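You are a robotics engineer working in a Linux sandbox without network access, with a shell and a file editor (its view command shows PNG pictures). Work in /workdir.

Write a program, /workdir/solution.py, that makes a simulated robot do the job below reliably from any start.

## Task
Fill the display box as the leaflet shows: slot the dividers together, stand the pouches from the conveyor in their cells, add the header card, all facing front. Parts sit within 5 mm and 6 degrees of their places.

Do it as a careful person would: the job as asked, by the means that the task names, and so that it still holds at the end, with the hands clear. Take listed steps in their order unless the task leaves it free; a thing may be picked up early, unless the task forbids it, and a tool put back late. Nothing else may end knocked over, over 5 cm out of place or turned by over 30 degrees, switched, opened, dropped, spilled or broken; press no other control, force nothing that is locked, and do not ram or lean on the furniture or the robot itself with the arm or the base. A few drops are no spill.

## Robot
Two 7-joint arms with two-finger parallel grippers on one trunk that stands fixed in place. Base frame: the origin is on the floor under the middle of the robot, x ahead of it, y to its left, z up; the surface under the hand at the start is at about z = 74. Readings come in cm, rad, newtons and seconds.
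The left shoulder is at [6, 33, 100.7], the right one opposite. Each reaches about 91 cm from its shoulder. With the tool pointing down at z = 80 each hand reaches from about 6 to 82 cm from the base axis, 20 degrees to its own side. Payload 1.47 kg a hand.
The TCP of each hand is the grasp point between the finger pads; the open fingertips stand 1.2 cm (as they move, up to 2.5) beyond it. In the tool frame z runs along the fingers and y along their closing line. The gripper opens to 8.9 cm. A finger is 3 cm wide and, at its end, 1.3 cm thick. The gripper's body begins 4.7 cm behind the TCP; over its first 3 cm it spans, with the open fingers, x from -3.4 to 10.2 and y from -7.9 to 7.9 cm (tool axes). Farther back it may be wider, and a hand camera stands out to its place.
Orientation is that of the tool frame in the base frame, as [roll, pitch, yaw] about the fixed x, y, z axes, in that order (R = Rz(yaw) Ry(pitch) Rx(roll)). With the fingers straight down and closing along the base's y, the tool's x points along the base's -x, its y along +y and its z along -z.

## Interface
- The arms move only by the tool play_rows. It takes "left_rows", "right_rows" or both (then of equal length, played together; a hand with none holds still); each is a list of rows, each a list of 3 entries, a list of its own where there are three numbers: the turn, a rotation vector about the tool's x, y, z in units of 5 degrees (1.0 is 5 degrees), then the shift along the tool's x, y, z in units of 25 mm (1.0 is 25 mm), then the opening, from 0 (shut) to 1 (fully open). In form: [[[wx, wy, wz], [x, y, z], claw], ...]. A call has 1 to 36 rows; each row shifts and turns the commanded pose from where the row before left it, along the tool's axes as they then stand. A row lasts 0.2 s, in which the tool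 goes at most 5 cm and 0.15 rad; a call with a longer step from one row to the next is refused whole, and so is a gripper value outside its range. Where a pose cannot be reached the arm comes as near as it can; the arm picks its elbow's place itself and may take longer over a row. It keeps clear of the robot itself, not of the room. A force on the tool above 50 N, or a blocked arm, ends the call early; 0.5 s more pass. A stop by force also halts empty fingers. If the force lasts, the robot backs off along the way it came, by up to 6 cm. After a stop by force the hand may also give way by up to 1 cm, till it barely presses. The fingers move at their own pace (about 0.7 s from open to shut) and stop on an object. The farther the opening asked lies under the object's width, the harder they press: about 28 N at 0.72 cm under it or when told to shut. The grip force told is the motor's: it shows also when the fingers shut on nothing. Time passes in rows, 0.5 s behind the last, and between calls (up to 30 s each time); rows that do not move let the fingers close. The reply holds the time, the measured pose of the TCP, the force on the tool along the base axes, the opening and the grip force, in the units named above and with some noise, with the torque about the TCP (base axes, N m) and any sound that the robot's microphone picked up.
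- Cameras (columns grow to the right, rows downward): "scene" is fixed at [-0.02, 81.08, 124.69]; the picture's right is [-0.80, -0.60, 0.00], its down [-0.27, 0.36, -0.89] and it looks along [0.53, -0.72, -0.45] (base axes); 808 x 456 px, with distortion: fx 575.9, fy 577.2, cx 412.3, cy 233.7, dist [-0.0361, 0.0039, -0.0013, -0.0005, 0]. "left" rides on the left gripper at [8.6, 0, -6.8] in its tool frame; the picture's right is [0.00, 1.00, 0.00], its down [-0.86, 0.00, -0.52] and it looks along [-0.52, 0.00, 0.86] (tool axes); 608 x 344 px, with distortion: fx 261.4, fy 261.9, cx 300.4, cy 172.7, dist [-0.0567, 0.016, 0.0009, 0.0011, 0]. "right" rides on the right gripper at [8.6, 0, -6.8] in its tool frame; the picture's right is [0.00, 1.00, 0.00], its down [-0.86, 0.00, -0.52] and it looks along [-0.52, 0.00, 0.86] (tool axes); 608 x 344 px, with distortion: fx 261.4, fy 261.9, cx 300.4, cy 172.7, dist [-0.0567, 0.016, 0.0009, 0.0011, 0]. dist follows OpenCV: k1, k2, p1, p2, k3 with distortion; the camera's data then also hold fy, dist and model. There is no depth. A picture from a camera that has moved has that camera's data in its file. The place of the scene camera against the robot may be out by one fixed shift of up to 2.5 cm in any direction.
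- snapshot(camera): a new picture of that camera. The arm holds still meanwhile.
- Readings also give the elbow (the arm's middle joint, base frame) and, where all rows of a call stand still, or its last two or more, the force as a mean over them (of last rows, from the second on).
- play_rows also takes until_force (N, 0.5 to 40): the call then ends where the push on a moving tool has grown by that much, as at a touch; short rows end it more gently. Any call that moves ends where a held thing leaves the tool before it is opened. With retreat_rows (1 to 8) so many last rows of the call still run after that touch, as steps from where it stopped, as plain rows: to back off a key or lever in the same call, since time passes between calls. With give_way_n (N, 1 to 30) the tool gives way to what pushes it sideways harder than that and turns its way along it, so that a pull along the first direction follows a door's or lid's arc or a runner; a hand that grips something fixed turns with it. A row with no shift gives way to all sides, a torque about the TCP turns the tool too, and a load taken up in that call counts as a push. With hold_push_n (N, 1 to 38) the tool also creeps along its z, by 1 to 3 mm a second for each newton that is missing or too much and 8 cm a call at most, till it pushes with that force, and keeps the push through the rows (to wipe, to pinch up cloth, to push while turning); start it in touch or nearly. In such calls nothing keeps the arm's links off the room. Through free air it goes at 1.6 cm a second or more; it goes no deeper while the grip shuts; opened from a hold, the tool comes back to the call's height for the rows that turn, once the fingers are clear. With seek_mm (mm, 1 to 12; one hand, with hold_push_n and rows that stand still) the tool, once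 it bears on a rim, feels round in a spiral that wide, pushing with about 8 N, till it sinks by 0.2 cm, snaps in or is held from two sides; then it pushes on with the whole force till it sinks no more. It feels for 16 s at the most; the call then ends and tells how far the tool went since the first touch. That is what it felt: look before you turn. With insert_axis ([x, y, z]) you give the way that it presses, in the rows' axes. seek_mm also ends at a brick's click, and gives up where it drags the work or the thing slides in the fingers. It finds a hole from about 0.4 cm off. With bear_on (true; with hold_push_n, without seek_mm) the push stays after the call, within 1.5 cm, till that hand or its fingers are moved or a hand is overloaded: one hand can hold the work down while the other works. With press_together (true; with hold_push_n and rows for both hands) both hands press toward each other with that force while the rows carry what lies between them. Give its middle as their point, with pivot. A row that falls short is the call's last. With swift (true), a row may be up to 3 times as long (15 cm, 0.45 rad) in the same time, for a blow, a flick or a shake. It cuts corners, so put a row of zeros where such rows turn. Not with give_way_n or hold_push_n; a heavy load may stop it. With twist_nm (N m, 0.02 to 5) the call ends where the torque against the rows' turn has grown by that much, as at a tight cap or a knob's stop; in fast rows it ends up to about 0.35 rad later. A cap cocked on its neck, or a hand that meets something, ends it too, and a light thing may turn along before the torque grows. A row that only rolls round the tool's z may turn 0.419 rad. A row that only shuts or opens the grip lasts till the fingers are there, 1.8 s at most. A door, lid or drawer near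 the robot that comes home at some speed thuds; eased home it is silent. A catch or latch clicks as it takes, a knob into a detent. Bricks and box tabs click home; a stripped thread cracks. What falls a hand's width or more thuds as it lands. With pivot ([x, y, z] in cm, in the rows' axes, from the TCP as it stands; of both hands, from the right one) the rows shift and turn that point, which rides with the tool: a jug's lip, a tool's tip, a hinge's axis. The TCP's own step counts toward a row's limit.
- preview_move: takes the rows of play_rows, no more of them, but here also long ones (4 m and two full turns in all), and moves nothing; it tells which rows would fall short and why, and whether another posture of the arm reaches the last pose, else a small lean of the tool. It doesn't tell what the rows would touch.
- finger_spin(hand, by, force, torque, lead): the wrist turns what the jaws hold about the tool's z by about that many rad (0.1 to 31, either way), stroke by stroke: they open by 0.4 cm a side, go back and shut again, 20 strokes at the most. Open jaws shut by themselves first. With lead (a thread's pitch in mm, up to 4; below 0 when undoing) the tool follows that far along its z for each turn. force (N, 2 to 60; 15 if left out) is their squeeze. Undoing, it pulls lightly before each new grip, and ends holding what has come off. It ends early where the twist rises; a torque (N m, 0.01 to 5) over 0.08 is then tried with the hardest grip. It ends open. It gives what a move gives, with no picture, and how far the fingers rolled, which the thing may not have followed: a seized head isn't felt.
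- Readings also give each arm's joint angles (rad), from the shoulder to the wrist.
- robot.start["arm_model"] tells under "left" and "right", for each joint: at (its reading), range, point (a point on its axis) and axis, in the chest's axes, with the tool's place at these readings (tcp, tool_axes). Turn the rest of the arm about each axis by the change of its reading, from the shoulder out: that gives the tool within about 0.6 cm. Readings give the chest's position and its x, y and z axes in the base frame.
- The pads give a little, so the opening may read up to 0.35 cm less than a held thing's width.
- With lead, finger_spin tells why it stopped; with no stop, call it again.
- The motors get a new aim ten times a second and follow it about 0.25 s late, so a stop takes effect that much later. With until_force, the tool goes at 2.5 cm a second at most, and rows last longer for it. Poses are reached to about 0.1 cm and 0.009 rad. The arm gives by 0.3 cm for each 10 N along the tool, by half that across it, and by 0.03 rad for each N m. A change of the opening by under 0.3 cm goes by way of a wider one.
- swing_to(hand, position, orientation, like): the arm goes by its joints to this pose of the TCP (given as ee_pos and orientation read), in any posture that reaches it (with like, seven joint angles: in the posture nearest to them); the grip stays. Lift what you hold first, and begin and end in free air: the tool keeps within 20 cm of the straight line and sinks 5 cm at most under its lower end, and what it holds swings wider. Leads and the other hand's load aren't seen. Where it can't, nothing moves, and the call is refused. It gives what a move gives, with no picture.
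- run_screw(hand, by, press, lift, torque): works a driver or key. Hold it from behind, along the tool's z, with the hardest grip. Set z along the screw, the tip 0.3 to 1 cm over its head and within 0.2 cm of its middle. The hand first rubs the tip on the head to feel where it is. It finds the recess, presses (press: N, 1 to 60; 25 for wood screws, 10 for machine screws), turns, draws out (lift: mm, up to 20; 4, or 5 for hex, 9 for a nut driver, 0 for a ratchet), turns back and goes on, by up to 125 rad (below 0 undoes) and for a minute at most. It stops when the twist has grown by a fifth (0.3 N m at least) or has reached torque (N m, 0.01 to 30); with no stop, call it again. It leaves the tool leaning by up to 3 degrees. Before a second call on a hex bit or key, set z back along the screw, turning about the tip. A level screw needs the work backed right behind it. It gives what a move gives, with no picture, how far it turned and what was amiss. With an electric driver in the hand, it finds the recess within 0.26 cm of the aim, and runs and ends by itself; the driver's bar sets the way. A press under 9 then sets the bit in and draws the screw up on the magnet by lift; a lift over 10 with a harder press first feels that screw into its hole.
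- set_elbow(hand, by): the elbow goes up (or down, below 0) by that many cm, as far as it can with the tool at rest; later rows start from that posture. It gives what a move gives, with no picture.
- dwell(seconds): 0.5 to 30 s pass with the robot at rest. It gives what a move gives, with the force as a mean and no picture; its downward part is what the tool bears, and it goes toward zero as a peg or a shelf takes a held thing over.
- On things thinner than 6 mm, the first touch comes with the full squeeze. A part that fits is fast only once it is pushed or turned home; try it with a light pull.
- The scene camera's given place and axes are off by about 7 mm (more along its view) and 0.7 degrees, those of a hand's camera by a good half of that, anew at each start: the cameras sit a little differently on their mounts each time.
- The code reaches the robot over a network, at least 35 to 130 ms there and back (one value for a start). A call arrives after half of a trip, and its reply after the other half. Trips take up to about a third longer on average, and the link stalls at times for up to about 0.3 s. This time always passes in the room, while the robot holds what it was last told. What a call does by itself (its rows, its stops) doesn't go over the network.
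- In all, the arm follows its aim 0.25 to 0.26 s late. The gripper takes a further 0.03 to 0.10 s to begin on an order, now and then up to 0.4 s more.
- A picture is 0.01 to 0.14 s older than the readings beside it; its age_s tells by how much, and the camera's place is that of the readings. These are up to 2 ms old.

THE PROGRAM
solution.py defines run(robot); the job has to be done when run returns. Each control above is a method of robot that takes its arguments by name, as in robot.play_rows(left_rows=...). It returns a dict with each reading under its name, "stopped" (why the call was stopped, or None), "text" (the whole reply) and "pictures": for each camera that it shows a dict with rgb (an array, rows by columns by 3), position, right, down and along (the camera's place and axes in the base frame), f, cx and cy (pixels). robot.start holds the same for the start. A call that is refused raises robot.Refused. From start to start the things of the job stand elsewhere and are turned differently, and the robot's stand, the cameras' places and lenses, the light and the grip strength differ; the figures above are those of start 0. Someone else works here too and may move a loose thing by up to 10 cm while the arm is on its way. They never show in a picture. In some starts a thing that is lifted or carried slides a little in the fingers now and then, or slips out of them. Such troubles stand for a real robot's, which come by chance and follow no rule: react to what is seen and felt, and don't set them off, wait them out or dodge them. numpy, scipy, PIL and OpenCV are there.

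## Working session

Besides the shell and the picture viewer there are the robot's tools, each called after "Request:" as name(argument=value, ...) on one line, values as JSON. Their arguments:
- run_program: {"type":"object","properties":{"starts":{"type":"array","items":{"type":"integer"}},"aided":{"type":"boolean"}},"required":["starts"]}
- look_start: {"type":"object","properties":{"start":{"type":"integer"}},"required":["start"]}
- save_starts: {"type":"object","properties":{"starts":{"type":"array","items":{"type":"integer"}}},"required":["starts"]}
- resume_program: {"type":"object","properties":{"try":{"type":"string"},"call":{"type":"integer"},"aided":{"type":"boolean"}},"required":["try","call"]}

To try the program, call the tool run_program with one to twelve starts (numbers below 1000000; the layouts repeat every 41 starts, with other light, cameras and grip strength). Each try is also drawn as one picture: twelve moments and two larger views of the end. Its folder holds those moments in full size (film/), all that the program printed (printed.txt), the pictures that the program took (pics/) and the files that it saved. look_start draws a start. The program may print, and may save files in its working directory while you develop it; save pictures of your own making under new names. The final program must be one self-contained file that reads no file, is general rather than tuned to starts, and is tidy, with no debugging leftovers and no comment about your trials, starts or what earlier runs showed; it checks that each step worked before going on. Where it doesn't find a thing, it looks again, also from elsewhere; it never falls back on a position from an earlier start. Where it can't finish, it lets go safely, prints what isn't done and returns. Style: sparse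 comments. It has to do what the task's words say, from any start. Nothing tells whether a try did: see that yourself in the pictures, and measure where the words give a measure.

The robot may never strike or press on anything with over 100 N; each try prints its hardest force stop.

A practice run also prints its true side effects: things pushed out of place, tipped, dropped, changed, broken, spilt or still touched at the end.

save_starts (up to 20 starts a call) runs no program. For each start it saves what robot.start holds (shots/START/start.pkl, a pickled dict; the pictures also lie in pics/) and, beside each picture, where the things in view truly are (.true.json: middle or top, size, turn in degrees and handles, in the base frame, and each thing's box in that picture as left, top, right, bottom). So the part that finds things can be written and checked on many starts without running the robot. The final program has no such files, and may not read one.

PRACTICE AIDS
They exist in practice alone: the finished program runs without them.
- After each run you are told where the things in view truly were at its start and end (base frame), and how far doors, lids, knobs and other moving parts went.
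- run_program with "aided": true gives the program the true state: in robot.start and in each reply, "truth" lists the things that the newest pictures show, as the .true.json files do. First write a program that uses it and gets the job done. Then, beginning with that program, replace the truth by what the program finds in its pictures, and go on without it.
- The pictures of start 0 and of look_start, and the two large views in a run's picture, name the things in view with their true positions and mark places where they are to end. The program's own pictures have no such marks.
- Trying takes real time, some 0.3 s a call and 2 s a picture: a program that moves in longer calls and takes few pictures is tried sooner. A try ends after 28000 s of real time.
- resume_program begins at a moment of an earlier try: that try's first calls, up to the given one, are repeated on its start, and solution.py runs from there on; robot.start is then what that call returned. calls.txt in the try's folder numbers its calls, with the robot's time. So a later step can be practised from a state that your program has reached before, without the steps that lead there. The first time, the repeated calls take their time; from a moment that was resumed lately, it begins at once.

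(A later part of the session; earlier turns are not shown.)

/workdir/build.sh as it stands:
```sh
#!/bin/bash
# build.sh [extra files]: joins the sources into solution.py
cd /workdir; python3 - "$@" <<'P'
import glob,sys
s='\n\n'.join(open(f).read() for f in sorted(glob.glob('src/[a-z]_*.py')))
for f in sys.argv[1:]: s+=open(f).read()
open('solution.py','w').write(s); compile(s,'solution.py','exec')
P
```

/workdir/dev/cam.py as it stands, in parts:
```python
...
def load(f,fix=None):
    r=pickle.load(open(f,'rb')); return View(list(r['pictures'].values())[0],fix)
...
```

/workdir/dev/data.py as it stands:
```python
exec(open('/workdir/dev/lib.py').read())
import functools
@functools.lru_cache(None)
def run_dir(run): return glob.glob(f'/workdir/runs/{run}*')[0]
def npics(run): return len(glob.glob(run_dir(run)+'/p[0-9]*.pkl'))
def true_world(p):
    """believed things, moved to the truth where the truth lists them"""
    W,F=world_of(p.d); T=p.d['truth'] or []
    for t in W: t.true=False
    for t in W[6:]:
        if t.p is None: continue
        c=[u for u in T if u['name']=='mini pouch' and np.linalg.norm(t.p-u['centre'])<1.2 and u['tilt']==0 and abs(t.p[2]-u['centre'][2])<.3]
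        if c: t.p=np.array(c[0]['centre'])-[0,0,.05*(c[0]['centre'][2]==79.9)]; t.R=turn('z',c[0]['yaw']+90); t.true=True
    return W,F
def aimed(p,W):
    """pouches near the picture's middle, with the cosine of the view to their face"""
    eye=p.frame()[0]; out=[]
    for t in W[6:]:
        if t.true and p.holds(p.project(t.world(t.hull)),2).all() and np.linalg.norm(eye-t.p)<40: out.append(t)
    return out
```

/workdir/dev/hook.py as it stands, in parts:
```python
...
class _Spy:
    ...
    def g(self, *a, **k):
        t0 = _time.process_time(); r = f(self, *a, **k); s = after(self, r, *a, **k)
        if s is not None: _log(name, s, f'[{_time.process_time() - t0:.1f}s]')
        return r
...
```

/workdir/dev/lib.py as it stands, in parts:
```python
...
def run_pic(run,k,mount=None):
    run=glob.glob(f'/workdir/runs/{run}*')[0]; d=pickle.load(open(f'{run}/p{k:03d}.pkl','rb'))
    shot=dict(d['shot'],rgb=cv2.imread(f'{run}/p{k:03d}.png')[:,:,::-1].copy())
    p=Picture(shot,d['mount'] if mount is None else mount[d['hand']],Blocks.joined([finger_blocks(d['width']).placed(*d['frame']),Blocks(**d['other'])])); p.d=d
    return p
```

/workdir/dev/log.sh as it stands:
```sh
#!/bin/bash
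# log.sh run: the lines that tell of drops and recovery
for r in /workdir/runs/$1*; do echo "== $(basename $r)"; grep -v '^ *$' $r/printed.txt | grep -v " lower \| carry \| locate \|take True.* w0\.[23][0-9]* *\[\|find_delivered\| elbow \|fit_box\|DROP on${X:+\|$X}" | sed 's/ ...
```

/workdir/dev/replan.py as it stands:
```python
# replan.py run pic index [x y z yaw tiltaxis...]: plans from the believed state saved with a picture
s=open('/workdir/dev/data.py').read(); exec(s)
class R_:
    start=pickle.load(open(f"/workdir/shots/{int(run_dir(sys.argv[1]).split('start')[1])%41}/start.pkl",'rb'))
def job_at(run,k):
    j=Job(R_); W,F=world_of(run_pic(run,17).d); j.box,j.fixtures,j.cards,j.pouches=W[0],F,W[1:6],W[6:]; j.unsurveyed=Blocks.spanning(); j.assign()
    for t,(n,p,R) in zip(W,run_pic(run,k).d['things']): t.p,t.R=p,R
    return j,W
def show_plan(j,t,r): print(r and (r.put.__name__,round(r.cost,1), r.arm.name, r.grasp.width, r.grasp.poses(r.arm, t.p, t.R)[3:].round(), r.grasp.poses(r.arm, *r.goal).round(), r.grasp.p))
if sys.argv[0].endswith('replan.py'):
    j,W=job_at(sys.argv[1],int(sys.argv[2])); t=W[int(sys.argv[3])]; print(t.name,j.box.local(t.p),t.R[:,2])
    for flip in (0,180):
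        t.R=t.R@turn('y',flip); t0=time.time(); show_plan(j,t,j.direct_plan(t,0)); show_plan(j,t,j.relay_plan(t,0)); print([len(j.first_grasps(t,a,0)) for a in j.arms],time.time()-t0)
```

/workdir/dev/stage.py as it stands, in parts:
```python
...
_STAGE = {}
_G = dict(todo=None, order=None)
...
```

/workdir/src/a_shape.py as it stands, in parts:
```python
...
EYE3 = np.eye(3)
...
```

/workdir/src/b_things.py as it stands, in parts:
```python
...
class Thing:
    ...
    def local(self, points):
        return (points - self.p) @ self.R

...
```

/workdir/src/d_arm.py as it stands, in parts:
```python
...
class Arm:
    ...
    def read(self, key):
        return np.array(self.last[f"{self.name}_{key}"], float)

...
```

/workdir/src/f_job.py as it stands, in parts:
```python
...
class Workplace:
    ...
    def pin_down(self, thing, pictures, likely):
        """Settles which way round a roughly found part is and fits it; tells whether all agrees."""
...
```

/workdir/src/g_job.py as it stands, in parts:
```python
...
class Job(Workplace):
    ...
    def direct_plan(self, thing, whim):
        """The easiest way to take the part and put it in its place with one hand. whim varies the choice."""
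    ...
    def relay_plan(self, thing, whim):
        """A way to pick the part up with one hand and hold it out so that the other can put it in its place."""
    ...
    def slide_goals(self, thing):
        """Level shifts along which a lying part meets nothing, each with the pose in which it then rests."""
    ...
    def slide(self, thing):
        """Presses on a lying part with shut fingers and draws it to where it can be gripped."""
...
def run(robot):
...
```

```bash
cd /workdir && cat > /tmp/r.py <<'E'
import sys; sys.argv=['x','017_start14']
exec(open('/workdir/dev/replan.py').read())
def T(run,k,i):
    R_.start=pickle.load(open(f"/workdir/shots/{int(run.split('start')[1])%41}/start.pkl",'rb'))
    j,W=job_at(run,k); t=W[i]; print(j.pin_down(t,[run_pic(run,k-1),run_pic(run,k)],EYE3),t.name,j.box.local(t.p)); t0=time.time()
    r=j.direct_plan(t,0) or j.relay_plan(t,0); show_plan(j,t,r); print(time.time()-t0)
    print([s.round(1)[:2].tolist() for s,_ in j.slide_goals(t)])
    if r is None:
        j.use=lambda a:None; j.travel=lambda a,g:print(a.name,j.box.local(g[:3]),g[3:]) or True
        for a in j.arms: a.move=lambda g,**k:None
        print(j.slide(t),j.box.local(t.p),time.time()-t0)
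T('018_start16',35,4); T('018_start18',40,3)
E
python3 /tmp/r.py
```

```text
True short divider [ -0.49 -16.08   0.83]
None
1.7905068397521973
[[2.0, -1.5], [-5.1, -0.9], [3.3, 0.3], [4.6, -0.8], [5.7, -0.7], [-1.1, -1.6], [3.4, -0.0], [-2.4, -0.2], [-2.0, -0.4], [1.5, -1.3], [5.2, -0.9], [4.2, -1.9], [-1.8, 0.1], [3.2, -1.3], [5.3, 0.2], [3.2, 0.1], [-3.9, -0.8]]
left [ -0.49 -16.08   7.49] [ 0. -0.  0.]
True [ -9.75 -17.04   0.83] 10.078476190567017
True short divider [ -2.38 -16.28   0.87]
None
1.0786268711090088
[[2.0, -1.5], [-5.1, -0.9], [3.3, 0.3], [4.6, -0.8], [5.7, -0.7], [-1.1, -1.6], [3.4, -0.0], [-2.4, -0.2], [-2.0, -0.4], [1.5, -1.3], [5.2, -0.9], [-1.8, 0.1], [3.2, -1.3], [5.3, 0.2], [3.2, 0.1], [-3.9, -0.8], [2.7, -0.9], [5.1, -0.9]]
left [ -2.38 -16.28   7.53] [ 0. -0.  0.]
True [-10.17 -17.62   0.87] 10.175647974014282
```

```bash
cd /workdir && cat >> dev/stage.py <<'E'
_beginnings = Job.beginnings
def _beginnings2(j, t, arm, *a):
    cost, coming = _beginnings(j, t, arm, *a); spec = _G['todo'].get(id(t))
    return cost + (20 if spec and arm.side * (spec[1] + j.box.p[1]) < 0 else 0), coming
Job.beginnings = _beginnings2
E
cat > dev/cfg.py <<'E'
# order: 0,1 long; 2,3 short; 4.. pouches; 13 header.   (x, y of the foot, height of the foot, yaw, lean: top toward +x of that yaw)
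_STAGE.update({
 16: {0: None, 1: None, 2: (0, -14, 1.5, 90, -22), 3: (0, -18.5, .5, 90, -22), 4: (-3, -40, 1.2, 90, -35)},
 18: {0: None, 1: (-3, 30.5, 3.2, 0, -20), 2: (0, -27, 3.2, 60, -22), 13: (4.5, 30.5, 3.1, 0, -14)},
 19: {0: (-2, 16.5, .6, 90, 15), 1: None, 2: (1, -14, 1.5, 90, -22), 4: (9, -20, 1, 0, -35), 5: (17, 0, 7, 0, -35)},
})
E
./build.sh dev/hook.py dev/stage.py dev/cfg.py
```

```text
(no output)
```

Request:
run_program(starts=[16,18,19], aided=true)

```text
start 16: the program ran to its end; ended at 2323 s after 1547 calls; force stops 0; side effects: none; picture: runs/020_start16/film.png
truly, at the start (base frame, cm): long divider strip middle [36.5, 25.5, 77.5], turned -90.0 degrees; short divider strip middle [39.0, -32.0, 77.6], turned -90.0 degrees; long divider strip middle [42.0, 25.5, 77.5], turned -90.0 degrees; short divider strip middle [45.0, -32.0, 77.6], turned -90.0 degrees; header card middle [47.9, 25.5, 83.8], turned -90.0 degrees; mini pouch middle [59.8, 34.8, 85.5], turned -104.0 degrees; mini pouch middle [60.3, 25.3, 85.5], turned -102.0 degrees; mini pouch middle [58.2, 15.2, 85.5], turned -92.0 degrees; mini pouch middle [60.6, 5.3, 85.5], turned -95.0 degrees; mini pouch middle [59.7, -4.7, 85.5], turned 10.0 degrees; mini pouch middle [59.7, -18.1, 85.5], turned -100.0 degrees; mini pouch middle [58.7, -28.2, 85.5], turned 5.0 degrees; mini pouch middle [60.6, -38.8, 85.5], turned -83.0 degrees; mini pouch middle [59.5, -56.3, 85.5], turned -85.0 degrees; display box middle [42.4, -5.0, 77.7], turned -90.0 degrees
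truly, at the end (base frame, cm): long divider strip middle [44.7, -5.0, 77.8], turned -92.0 degrees; short divider strip middle [39.1, -32.7, 77.6], turned 90.0 degrees; long divider strip middle [40.0, -4.9, 77.8], turned -92.0 degrees; short divider strip middle [42.2, -9.0, 77.6], turned -1.0 degrees; header card middle [48.1, 30.7, 83.8], turned -90.0 degrees; mini pouch middle [59.8, 34.8, 85.5], turned -104.0 degrees; mini pouch middle [60.3, 25.3, 85.5], turned -102.0 degrees; mini pouch middle [47.0, -12.5, 80.2], turned -91.0 degrees; mini pouch middle [60.6, 5.3, 85.5], turned -95.0 degrees; mini pouch middle [59.7, -4.7, 85.5], turned 10.0 degrees; mini pouch middle [59.7, -18.1, 85.5], turned -100.0 degrees; mini pouch middle [58.7, -28.2, 85.5], turned 5.0 degrees; mini pouch middle [60.6, -38.8, 85.5], turned -83.0 degrees; mini pouch middle [59.5, -56.3, 85.5], turned -85.0 degrees

start 18: the program ran to its end; ended at 541 s after 241 calls; force stops 0; side effects: none; picture: runs/020_start18/film.png
truly, at the start (base frame, cm): long divider strip middle [46.5, 40.5, 77.5], turned -90.0 degrees; short divider strip middle [49.0, -17.0, 77.6], turned -90.0 degrees; long divider strip middle [52.0, 40.5, 77.5], turned -90.0 degrees; short divider strip middle [55.0, -17.0, 77.6], turned -90.0 degrees; header card middle [57.9, 40.5, 83.8], turned -90.0 degrees; mini pouch middle [69.6, 51.3, 85.5], turned -100.0 degrees; mini pouch middle [66.2, 42.0, 85.5], turned 14.0 degrees; mini pouch middle [70.0, 28.5, 85.5], turned -84.0 degrees; mini pouch middle [71.0, 20.2, 85.5], turned 152.0 degrees; mini pouch middle [70.0, 8.5, 85.5], turned -87.0 degrees; mini pouch middle [69.9, -0.8, 85.5], turned -98.0 degrees; mini pouch middle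 [72.0, -12.4, 85.5], turned -27.0 degrees; mini pouch middle [70.7, -21.1, 85.5], turned -83.0 degrees; mini pouch middle [70.5, -30.2, 85.5], turned -87.0 degrees; display box middle [52.4, 10.0, 77.7], turned -90.0 degrees
truly, at the end (base frame, cm): long divider strip middle [54.5, 9.8, 77.1], turned -90.0 degrees; short divider strip middle [52.2, 13.8, 77.1], turned 180.0 degrees; long divider strip middle [49.8, 9.8, 77.1], turned 90.0 degrees; short divider strip middle [55.1, -17.0, 77.6], turned -90.0 degrees; header card middle [59.3, 10.0, 83.4], turned -90.0 degrees; mini pouch middle [69.6, 51.3, 85.5], turned -100.0 degrees; mini pouch middle [66.2, 42.0, 85.5], turned 14.0 degrees; mini pouch middle [70.0, 28.5, 85.5], turned -84.0 degrees; mini pouch middle [71.0, 20.2, 85.5], turned 152.0 degrees; mini pouch middle [70.0, 8.5, 85.5], turned -87.0 degrees; mini pouch middle [69.9, -0.8, 85.5], turned -98.0 degrees; mini pouch middle [72.0, -12.4, 85.5], turned -27.0 degrees; mini pouch middle [70.7, -21.1, 85.5], turned -83.0 degrees; mini pouch middle [70.5, -30.2, 85.5], turned -87.0 degrees; nut pouch middle [28.8, -92.5, 92.8], turned -87.0 degrees

start 19: the program ran to its end; ended at 743 s after 310 calls; force stops 1, the hardest at 52 N; side effects: none; picture: runs/020_start19/film.png
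truly, at the start (base frame, cm): long divider strip middle [41.5, 30.5, 77.5], turned -90.0 degrees; short divider strip middle [44.0, -27.0, 77.6], turned -90.0 degrees; long divider strip middle [47.0, 30.5, 77.5], turned -90.0 degrees; short divider strip middle [50.0, -27.0, 77.6], turned -90.0 degrees; header card middle [52.9, 30.5, 83.8], turned -90.0 degrees; mini pouch middle [66.4, 41.6, 85.5], turned -131.0 degrees; mini pouch middle [66.0, 29.4, 85.5], turned -90.0 degrees; mini pouch middle [65.7, 20.6, 85.5], turned -86.0 degrees; mini pouch middle [65.1, 8.6, 85.5], turned -90.0 degrees; mini pouch middle [64.7, -2.7, 85.5], turned -90.0 degrees; mini pouch middle [65.4, -13.2, 85.5], turned -98.0 degrees; mini pouch middle [66.6, -21.5, 85.5], turned 179.0 degrees; mini pouch middle [65.3, -31.9, 85.5], turned -89.0 degrees; mini pouch middle [65.1, -42.9, 85.5], turned 85.0 degrees; display box middle [47.4, 0.0, 77.7], turned -90.0 degrees
truly, at the end (base frame, cm): long divider strip middle [49.5, 0.3, 77.1], turned -90.0 degrees; short divider strip middle [55.8, -33.0, 74.1], turned 94.0 degrees; long divider strip middle [44.7, 0.3, 77.1], turned -90.0 degrees; short divider strip middle [49.9, -27.0, 77.6], turned -90.0 degrees; header card middle [52.9, 30.5, 83.8], turned -90.0 degrees; mini pouch middle [66.4, 41.6, 85.5], turned -131.0 degrees; mini pouch middle [51.8, 8.0, 79.9], turned -90.0 degrees; mini pouch middle [51.8, -7.9, 79.9], turned -90.0 degrees; mini pouch middle [65.1, 8.6, 85.5], turned -90.0 degrees; mini pouch middle [65.9, -4.4, 85.5], turned -99.0 degrees; mini pouch middle [65.4, -13.2, 85.5], turned -98.0 degrees; mini pouch middle [66.6, -21.5, 85.5], turned 179.0 degrees; mini pouch middle [65.3, -31.9, 85.5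], turned -89.0 degrees; mini pouch middle [65.1, -42.9, 85.5], turned 85.0 degrees
```

```bash
cd /workdir; N=40 X="search\|SLIP.*after 0.0" dev/log.sh 020
```

```text
== 020_start16
p97 relay_plan ((10.5), 'left', 0.3, 17, ([1., -19., 11.]))
p100 check_hold short [1.1 -18.9 11.4] y-89 t11 ERR [-0.07 -0.01 0.02] dy0 T11
p103 put_aside [2.84 -27.58 10.09]
p108 put_aside [2.93 -27.03 12.24]
p110 confirm NO short [2.8 -26.6 5.7] y-90 t6 ERR [-0.16 -0.06 2.07] dy-0 T0 [14096.89 0.7 ]
p110 pin_down True short [3. -26.6 3.5] y90 t1 ERR [0.03 -0.04 -0.05] dy-180 T0
p113 put_aside [2.87 -27.13 10.47]
p118 put_aside [2.85 -27.07 10.36]
p123 put_aside [2.83 -27.07 11.58]
p125 confirm NO short [3. -27. 5.] y-90 t0 ERR [0.08 0.01 1.38] dy-180 T0 [14553.77 0.71]
p125 pin_down True short [3. -27. 3.5] y-90 t1 ERR [0.08 0.01 -0.05] dy180 T0
p128 put_aside [2.98 -27.09 12.32]
p130 confirm NO short [3. -27. 5.8] y-91 t5 ERR [-0.08 -0.08 2.2 ] dy179 T4 [14658.3 0.57]
p130 pin_down True short [3.1 -26.9 3.5] y-90 t4 ERR [0.01 -0.01 -0.05] dy-180 T4
p133 put_aside [2.99 -27.14 12.33]
p135 confirm NO short [3.1 -26.6 5.8] y-90 t5 ERR [0.13 0.03 2.2 ] dy180 T0 [14880.3 0.58]
p135 pin_down True short [3. -26.6 3.5] y-90 t0 ERR [0.06 -0.01 -0.05] dy-180 T0
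p138 put_aside [3.09 -27.13 10.64]
p143 put_aside [2.97 -27.05 12.38]
p145 confirm NO short [3. -26.6 5.7] y-90 t5 ERR [-0.04 0.01 2.09] dy-180 T0 [13734.02 0.64]
p145 pin_down True short [3.1 -26.7 3.6] y90 t0 ERR [0.07 -0.04 -0.05] dy0 T0
p148 put_aside [3.05 -27.09 11.67]
p151 take True right [270. -5. -12.] short [2.5 -27.5 5.1] y-90 t12 ERR [-0.32 0.16 1.5 ] dy-0 T5 w0.47 
p151 play right FAIL None want [44.18 -32.34 83.28 270.09 -5.09 -11.7 ] off [-0.12 -0.12 -1.05 0.05 0.12 0.25] spare 38.6 roll 73/77 bend 21/20
p151 play right FAIL None want [44.06 -32.46 83.73 270.14 -4.97 -11.45] off [0.04 0.09 0.96 -0.11 -0.12 -0.4 ] spare 38.2 roll 74/78 bend 25/25
p151 put_aside [3.13 -26.62 12.98]
p153 confirm NO short [2.7 -27.2 6.2] y-88 t5 ERR [-0.29 -0.16 2.61] dy2 T0 [13735.52 0.58]
p153 pin_down True short [3.1 -27.1 3.5] y-90 t0 ERR [0.04 -0.09 -0.05] dy0 T0
p159 pin_down True short [7.1 2.2 5.7] y88 t21 ERR [7.22 6.14 2.12] dy89 T1
p159 relay_plan None
p159 slide False short [7.1 2.2 5.7] y88 t21 ERR [7.22 6.14 2.12] dy89 T1
p159 STUCK a short divider can't be reached short [7.1 2.2 5.7] y88 t21 ERR [7.22 6.14 2.12] dy89 T1
p162 has_lost SLIP red pouch after 2.2 s, moved [-0.03 -0.05 1.57]
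p162 STAGED False (-3, -40, 1.2, 90, -35)
p166 pin_down True red [15.7 20.4 11.5] y-92 t0 ERR [0.04 -0.05 -0. ] dy-1 T0
p174 FITTED red [4.9 -7.8 5.9] y-87 t0 ERR [0.01 -0.26 -0.35] dy4 T3
p177 FITTED red [4.8 -7.8 5.9] y-89 t0 ERR [-0.04 -0.24 -0.35] dy2 T3
p177 recheck_pouches [-0.04 -0.24 -0.35] dy2 T3
Not in place: header card, teal pouch, teal pouch, teal pouch, yellow pouch, yellow pouch, yellow pouch, red pouch, red pouch
p177 END cpu 230
== 020_start18
p16 START 18
p20 FITTED long [2.3 0. 3.1] y-90 t0 ERR [-0.05 -0.12 0. ] dy-0 T0
p23 STAGED True (-3, 30.5, 3.2, 0, -20)
p27 pin_down True long [-3.8 30.3 2.3] y-90 t58 ERR [-0.02 -0.06 -0.14] dy180 T59
p29 FITTED long [-2.4 0.1 3.1] y-90 t0 ERR [-0.02 0.1 0. ] dy180 T0
p32 play right FAIL None want [51.05 -18.65 83.61 149.7 -0. 22. ] off [-1.05 -0.01 -0.21 -1.48 -0.74 -1.23] spare 31.0 roll -16/-18 bend 24/24
p32 play right FAIL None want [50. -18.66 86.4 148.23 -0.74 20.77] off [1.14 0.12 0.03 1.63 0.86 1.32] spare 30.0 roll -16/-18 bend 28/28
p32 STAGED False (0, -27, 3.2, 60, -22)
p36 pin_down True short [-3.9 -29.6 2.7] y144 t92 ERR [-0. -0.14 0.01] dy180 T90
p36 relay_plan ((5.9), 'right', (5.5), 0, ([-5., -14., 12.]))
p37 take True right [324. -29. -2.] short [-3.9 -29.6 2.7] y144 t92 ERR [-0.09 -0.04 -0.07] dy179 T91 w5.52 
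p39 check_hold short [-4.7 -14.4 11.5] y-43 t44 ERR [0.01 -0.15 -0.14] dy180 T44
p41 FITTED short [-0. 4. 3.1] y-0 t0 ERR [-0.01 0.05 0. ] dy180 T0
p41 recheck_pouches 
p44 STAGED True (4.5, 30.5, 3.1, 0, -14)
p48 pin_down True header card at [-5.1 30.5 2.6] y-91 t90 ERR [-0.03 -0.08 -0.06] dy-0 T90
p48 relay_plan ((12.9), 'left', 0.3, 47, ([2., 25., 16.]))
p49 has_stayed NO header card at [-5.1 30.5 2.6] y-91 t90 ERR [-0.03 -0.08 -0.06] dy-0 T90 [17301.33 0.99]
p49 take False left [269. -30. -43.] header card at [-5.1 30.5 2.6] y-91 t90 ERR [-0.03 -0.08 -0.06] dy-0 T90 w4.17 
p51 pin_down True header card at [-5. 30.5 2.7] y-91 t90 ERR [0.03 -0.08 -0.03] dy-0 T90
p51 relay_plan ((13.6), 'right', 0.3, 47, ([-1., 43., 18.]))
p52 take True right [269. 15. -43.] header card at [-5. 30.5 2.7] y-91 t90 ERR [-0.14 0.03 -1.49] dy-0 T86 w1.79 
p54 check_hold header card at [-0.8 43.2 18.2] y-87 t48 ERR [0.07 -0.07 0.04] dy-0 T48
p58 FITTED header card at [7.3 0.1 9.4] y-90 t2 ERR [0.07 -0.08 -0.05] dy-0 T2
p58 recheck_pouches 
Not in place: short divider, teal pouch, teal pouch, teal pouch, yellow pouch, yellow pouch, yellow pouch, red pouch, red pouch, red pouch
p58 END cpu 105
== 020_start19
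p36 pin_down True short [0.9 -16.5 0.8] y180 t104 ERR [-0.04 0.04 0.02] dy-0 T104
p36 relay_plan None
p36 slide True short [-10.3 -15.7 0.8] y180 t104 ERR [-3.11 0.46 -4.98] dy-0 T93
p38 confirm NO short [-7.5 -12.1 6.3] y-160 t46 ERR [4.41 7.95 -4.99] dy88 T119 [0. 0.]
p38 pin_down False short [-7.5 -12.1 6.3] y-160 t46 ERR [4.41 7.95 -4.99] dy88 T119
p42 confirm NO short [9.7 -27.4 6. ] y-30 t88 ERR [1.11 3.66 5.86] dy-123 T90 [17928.46 0.6 ]
p42 pin_down False short [9.7 -27.4 6. ] y-30 t88 ERR [1.11 3.66 5.86] dy-123 T90
p44 pin_down True short [8.5 -31. 0.1] y93 t88 ERR [-0.11 0.04 -0.03] dy-0 T90
p48 relay_plan None
p48 slide True short [8.9 -33.1 0.1] y93 t88 ERR [0.04 -0.88 -0.03] dy-0 T90
p50 pin_down True short [8.8 -32.2 0.1] y-87 t90 ERR [-0.08 0.02 0.03] dy180 T90
p50 relay_plan None
p50 slide True short [8.8 -37.5 0.1] y-87 t90 ERR [-0.09 -5.29 0.03] dy180 T90
p52 pin_down True short [8.9 -34.2 0.1] y-87 t90 ERR [0.05 -1.98 -0.02] dy180 T90
p52 relay_plan None
p52 slide True short [8.5 -36.1 0.1] y-87 t90 ERR [-0.32 -3.89 -0.02] dy180 T90
p54 pin_down True short [8.7 -32.1 0.3] y93 t89 ERR [-0.12 0.11 0.15] dy-0 T90
p54 relay_plan None
p54 slide True short [8.3 -28.3 0.3] y93 t89 ERR [-0.55 2.61 0.15] dy-0 T90
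p56 pin_down True short [8.7 -30.9 0.1] y93 t89 ERR [-0.09 -0.04 0.03] dy-0 T90
p56 relay_plan None
p56 play right FAIL None want [55.62 -47.65 77.65 89.87 -0.23 0.21] off [0.03 0.08 -1.21 0.34 0.23 0.4 ] spare 21.0 roll -55/-73 bend 38/35
p56 slide True short [8.6 -47.6 0.1] y93 t89 ERR [-0.18 -14.61 0.03] dy-1 T90
p58 pin_down True short [9. -42.1 -1.3] y90 t89 ERR [0.22 -9.14 -1.35] dy-4 T90
p58 relay_plan None
p58 slide False short [9. -42.1 -1.3] y90 t89 ERR [0.22 -9.14 -1.35] dy-4 T90
p58 STUCK a short divider can't be reached short [9. -42.1 -1.3] y90 t89 ERR [0.22 -9.14 -1.35] dy-4 T90
p61 STAGED True (9, -20, 1, 0, -35)
p65 pin_down True red [4.8 -19.9 5.1] y-90 t43 ERR [-0.1 0.04 0.03] dy-0 T44
p69 FITTED red [4.8 -7.9 5.8] y-91 t0 ERR [-0.01 0.01 -0.05] dy-1 T0
p72 STAGED True (17, 0, 7, 0, -35)
p76 pin_down True teal [10.5 0.1 7.9] y-91 t85 ERR [-0.17 0.05 -0.08] dy-0 T86
p76 relay_plan ((7.8), 'right', 4.7, 0, ([-3., -23., 17.]))
p77 take True right [179. 25. -1.] teal [10.5 0.1 7.9] y-91 t85 ERR [-0.47 -0.05 0.02] dy1 T87 w4.44 
p79 check_hold teal [-3.3 -23.1 16.5] y-174 t26 ERR [0.1 0.21 0.53] dy0 T28
p80 take True left [9. 9. 25.] teal [-3.3 -23.1 16.5] y-174 t26 ERR [0.1 0.11 0.43] dy0 T26 w0.63 
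p83 FITTED teal [4.7 7.9 5.9] y-90 t0 ERR [0.03 0.02 -0.05] dy-0 T0
p84 recheck_pouches [-0.02 0. -0.05] dy-0 T0 [-0.06 -0.03 -0.05] dy-1 T0
Not in place: short divider, header card, teal pouch, teal pouch, yellow pouch, yellow pouch, yellow pouch, red pouch, red pouch
p84 END cpu 160
```

```bash
cd /workdir && python3 -c "
import cv2,numpy as np
a=[cv2.imread(f'runs/020_start19/p{n:03d}.png') for n in (36,37,38,56)]
cv2.imwrite('dev/v.png',np.vstack([np.hstack(a[:2]),np.hstack(a[2:])]))"; N=500 X="SLIP.*after 0.0" dev/log.sh 020_start16 | head -42; grep -v '^ *$' runs/020_start19/printed.txt | grep "limit" | cut -c1-260
```

```text
== 020_start16
p16 START 16
p20 FITTED long [2.3 0. 3.1] y-90 t0 ERR [-0.1 -0.02 0. ] dy0 T0
p24 has_lost SLIP long divider after 7.3 s, moved [-2.07 -30.49 6.52]
p24 FITTED long [-2.5 0. 3.1] y-90 t0 ERR [-0.09 0.17 0. ] dy0 T0
p27 STAGED True (0, -14, 1.5, 90, -22)
p29 search 344 [0.4 -16.7 0.5] t101 | 344 [0.4 -16.6 0.2] t75 TRUE ['[0.3 -16.7 0.8] y-178 T103']
p31 pin_down True short [0.4 -16.7 0.8] y1 t104 ERR [0.06 -0.03 -0.02] dy179 T103
p31 relay_plan None
p31 slide True short [-4.9 -16.3 0.8] y1 t104 ERR [-4.26 0.18 -0.02] dy-179 T104
p33 pin_down True short [-0.7 -16.5 0.7] y0 t104 ERR [-0.01 -0.03 -0.09] dy-180 T104
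p33 relay_plan None
p33 slide True short [-5.5 -17.5 0.7] y0 t104 ERR [-4.38 -1.02 -0.09] dy-180 T104
p35 pin_down True short [-1.1 -16.6 0.7] y0 t104 ERR [0.04 -0.09 -0.08] dy-180 T104
p35 relay_plan None
p35 slide True short [-10.7 -17.6 0.7] y0 t104 ERR [-8.82 -0.52 -0.08] dy-176 T102
p37 pin_down True short [-3.6 -17.2 1.1] y173 t95 ERR [-1.78 -0.09 0.25] dy-3 T102
p37 relay_plan None
p37 slide True short [-9.4 -16.8 1.1] y173 t95 ERR [-5.11 -0.41 0.25] dy-6 T104
p39 pin_down True short [-4.3 -16.5 0.9] y180 t104 ERR [-0.06 -0.13 0.05] dy1 T104
p39 relay_plan ((7.9), 'left', (5.5), 0, ([3., -33., 14.]))
p40 take False left [-1. 1. -14.] short [-4.3 -16.5 0.8] y180 t104 ERR [-0.14 -0.81 -0.15] dy7 T104 w6.8 
p42 pin_down True short [-4.1 -15.7 0.9] y-6 t104 ERR [0.07 -0.05 -0.07] dy-179 T104
p42 relay_plan ((7.9), 'left', (5.5), 0, ([-1., -38., 14.]))
p43 take True left [173. -1. 14.] short [-4.1 -15.7 0.9] y-7 t104 ERR [0.08 -0.05 -0.09] dy178 T103 w5.55 
p45 check_hold short [-0.4 -38.2 13.5] y-31 t47 ERR [0.05 -0.04 -0.04] dy-180 T48
p48 put_aside [-3.25 -26.56 11.85]
p53 play right FAIL None want [39.02 -32.18 82.53 270.01 -0.01 0.84] off [0.91 0.17 0.56 0.04 0.69 -2.31] spare 38.3 roll 83/90 bend 35/35
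p53 put_aside [-2.55 -27.32 13.93]
p55 confirm NO short [-2.2 -27.3 7.4] y-90 t178 ERR [-4.94 -0.1 3.81] dy-0 T0 [14028.92 0.19]
p55 pin_down True short [-1.6 -31.6 2.7] y-90 t3 ERR [-0.65 -0.05 0.55] dy179 T63
p56 take False right [271. -0. 3.] short [-1.6 -31.6 2.7] y-89 t3 ERR [-0.66 -0.04 0.55] dy-179 T63 w2.0 
p59 take False right [271. 0. 1.] short [-1. -31.8 2.7] y-89 t1 ERR [-0.07 -0.23 0.52] dy-179 T63 w2.02 
p62 take False right [272. 0. -2.] short [-1.1 -31.8 2.7] y-88 t2 ERR [-0.14 -0.28 0.52] dy-178 T63 w1.99 
p64 confirm NO short [-0.7 -31.8 2.7] y-85 t5 ERR [0.22 -0.24 0.54] dy-175 T63 [11559.39 0.94]
p64 pin_down True short [-0.9 -31.6 2.2] y-90 t63 ERR [0.02 -0.05 -0.01] dy-180 T63
p64 relay_plan ((7.8), 'right', (5.5), 0, ([-3., -34., 10.]))
p65 take True right [90. 1. -26.] short [-0.9 -31.6 2.2] y-90 t64 ERR [0.05 -0.03 0.04] dy179 T63 w5.57 
p67 check_hold short [-3.3 -34.4 10.5] y-133 t38 ERR [0.01 -0.06 -0.08] dy-180 T38
p70 put_aside [-3.32 -25.05 13.1 ]
p72 confirm NO short [-3.2 -26.8 5.5] y-90 t5 ERR [-0.06 0.04 1.89] dy-180 T0 [17177.19 0.7 ]
p72 pin_down True short [-3.1 -26.9 3.5] y-90 t0 ERR [-0.02 -0.01 -0.05] dy180 T0
 106.2 c45 p19 play left FAIL stopped in row 22 (left hand): the force on the tool passed its limit at 52 N (the readings are from after the stop); the commanded pose is now the measured one want [ 44.99  17.76  81.22 180.05  -0.   -15.  ] off [  2.     0.12  
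```

View /workdir/dev/v.png

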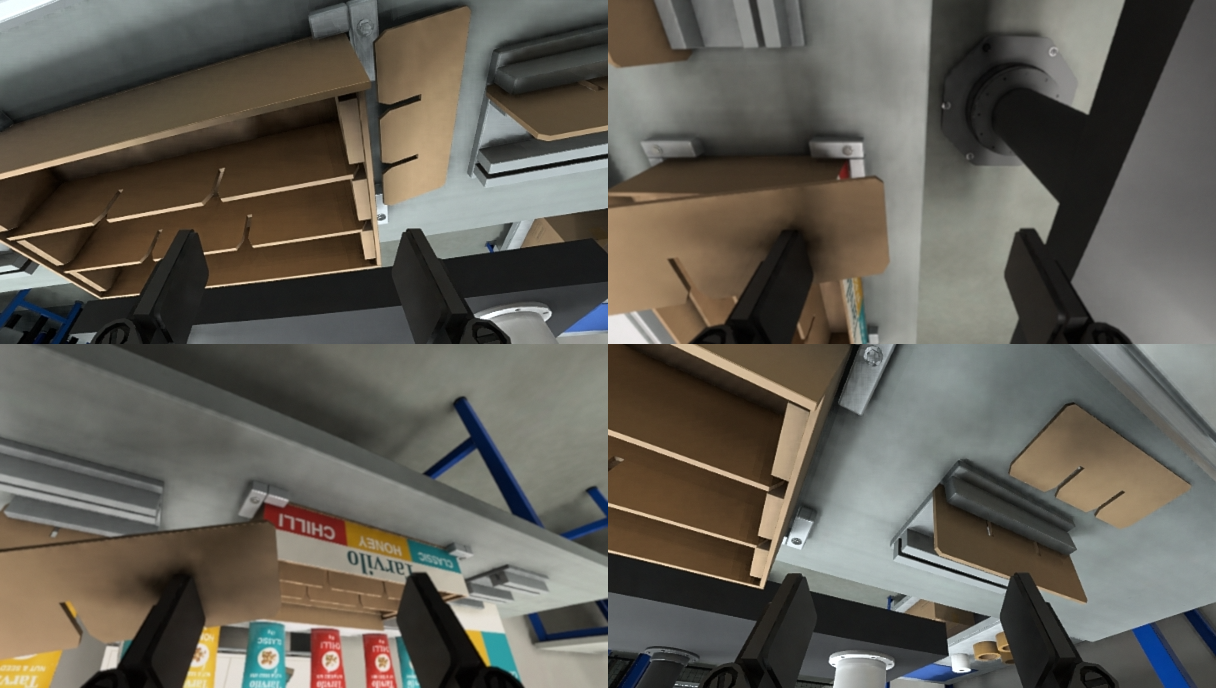

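```bash
cd /workdir && grep -v '^ *$' runs/020_start16/printed.txt | grep " p2[04] \| p4[6-8] \| p51 \| p52 \| p7[5-6] " | sed 's/doubt.*\] \[/[/; s/  */ /g; s/ divider at//; s/\[0.0s\]//' | cut -c1-150 | head -40; python3 -c "
import cv2,numpy as np
a=[cv2.imread(f'runs/020_start16/p{n:03d}.png') for n in (47,48)]
cv2.imwrite('dev/v.png',np.hstack(a))"
```

```text
 125.0 c54 p20 lower 0.07 F[ 0.2 -1.1 0.2] long [2.5 0. 3.2] y-90 t0 ERR [ 0.03 -0.02 -0.03] dy0 T0 w0.26 
 132.1 c60 p20 lower -0.04 F[-0.8 -0.9 1.2] 
 133.3 c61 p20 FITTED long [2.3 0. 3.1] y-90 t0 ERR [-0.1 -0.02 0. ] dy0 T0
 169.4 c77 p24 has_lost SLIP long divider after 7.3 s, moved [ -2.07 -30.49 6.52] 
 170.3 c78 p24 lower 6.24 F[ 0.4 -0.3 0.5] long [-2.4 -0. 9.3] y-90 t0 ERR [0.07 0.17 6.24] dy0 T0 w0.0 
 180.1 c84 p24 lower -0.04 F[ 0.4 -0.6 1.6] 
 181.4 c85 p24 FITTED long [-2.5 0. 3.1] y-90 t0 ERR [-0.09 0.17 0. ] dy0 T0
 183.1 c86 p24 elbow {'hand': 'left', 'by': 30} [10.57, 19.6, 126.96]
 453.4 c183 p46 take True right [165. 27. 43.] short [ -0.4 -38.2 13.5] y-31 t48 ERR [ 0.06 -0.04 -0.03] dy-180 T48 w0.34 [0.4s]
 472.7 c185 p46 carry True short [-0.1 3.9 10.1] y0 t0 ERR [-0. 0.05 -0.1 ] dy-180 T0 w0.27 [0.3s]
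 478.8 c192 p47 lower 3.48 F[0.1 0.1 1.9] short [0. 4. 6.6] y-0 t0 ERR [ 0. -0.04 -0.02] dy180 T0 w0.27 
 486.6 c200 p48 lower 3.49 F[-0.1 -0.7 1.5] short [0.1 4. 6.6] y-0 t0 ERR [ 0.04 0.03 -0.11] dy180 T0 w0.27 
 495.6 c209 p48 lower 3.47 F[0.1 0.9 0.7] short [-0. 4. 6.6] y-0 t0 ERR [ 0.03 0.05 -0.13] dy180 T0 w0.27 
 504.1 c217 p48 lower 3.46 F[0.7 0.3 1.5] short [0.2 4.1 6.6] y-0 t0 ERR [ 0.01 0.04 -0.14] dy180 T0 w0.27 
 513.2 c226 p48 lower 3.49 F[-0.3 0.5 1.4] short [0.2 4.2 6.6] y-0 t0 ERR [ 0.02 0.04 -0.11] dy180 T0 w0.27 
 522.3 c235 p48 lower 3.48 F[ 0.4 -0.3 0.5] short [0.1 3.9 6.6] y0 t0 ERR [ 0. 0.03 -0.02] dy-180 T0 w0.27 
 530.8 c243 p48 lower 3.47 F[-0.6 -1.1 2.6] short [-0.2 3.9 6.6] y0 t0 ERR [ 0.07 -0. -0.03] dy-180 T0 w0.27 
 535.5 c247 p48 lower 6.27 F[0.2 0.5 2.2] short [0.3 4. 9.4] y-0 t0 ERR [ 0. -0.04 -0.03] dy180 T0 w0.27 
 541.8 c250 p48 carry True short [ -3.3 -27.2 6.7] y-90 t1 ERR [-0.02 -0.02 -0.09] dy-180 T1 w0.27 [0.3s]
 546.7 c254 p48 put_aside [ -3.25 -26.56 11.85] [0.3s]
 565.5 c263 p51 take True right [270. 0. 3.] short [ -3.1 -26.9 5.3] y-90 t3 ERR [0.05 0.03 1.66] dy180 T3 w0.3 [0.4s]
 571.7 c265 p51 carry True short [ 0.1 4. 10.6] y0 t1 ERR [-2.32 0.84 1.53] dy175 T34 w0.8 [0.4s]
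 575.8 c270 p52 lower 7.64 F[-1.9 -6.6 5.8] short [ 0.3 4. 10.7] y-0 t1 ERR [-2.41 0.6 1.54] dy175 T30 w0.65 
 832.8 c434 p75 lower 6.18 F[-0.3 -1.3 0.7] short [0.1 4. 9.3] y-0 t0 ERR [-0.06 -0.03 -0.12] dy180 T3 w0.28 
 837.6 c439 p75 lower 6.19 F[ 0.7 -0.3 0.5] short [-0.1 4. 9.3] y-0 t0 ERR [-0.01 -0.03 -0.11] dy180 T3 w0.28 
 841.7 c443 p75 lower 6.15 F[-0.8 -0.5 1.3] short [0.2 4. 9.2] y-0 t0 ERR [ 0.01 0.03 -0.05] dy180 T4 w0.28 
 845.8 c447 p75 lower 6.16 F[0.8 0.2 1. ] short [0.1 4. 9.3] y-0 t0 ERR [-0.03 -0.05 -0.14] dy180 T4 w0.28 
 850.6 c452 p75 lower 6.14 F[0.5 1.1 0.9] short [0.1 3.8 9.2] y-0 t0 ERR [-0.02 0.03 -0.06] dy180 T4 w0.28 
 856.1 c458 p75 lower 6.18 F[0. 0.6 0.4] short [-0.3 3.9 9.3] y-0 t0 ERR [ 0.01 0.03 -0.12] dy180 T3 w0.28 
 860.4 c462 p75 lower 6.14 F[-1.1 -0.1 1. ] short [0.4 3.9 9.2] y0 t0 ERR [-0.05 0.03 -0.06] dy-180 T4 w0.28 
 866.7 c465 p75 carry True short [ -3.2 -27. 6.6] y-90 t1 ERR [ 0.01 -0.01 -0.04] dy-180 T4 w0.28 [0.3s]
 872.7 c471 p75 put_aside [ -3.16 -27.64 12.49] [0.3s]
```

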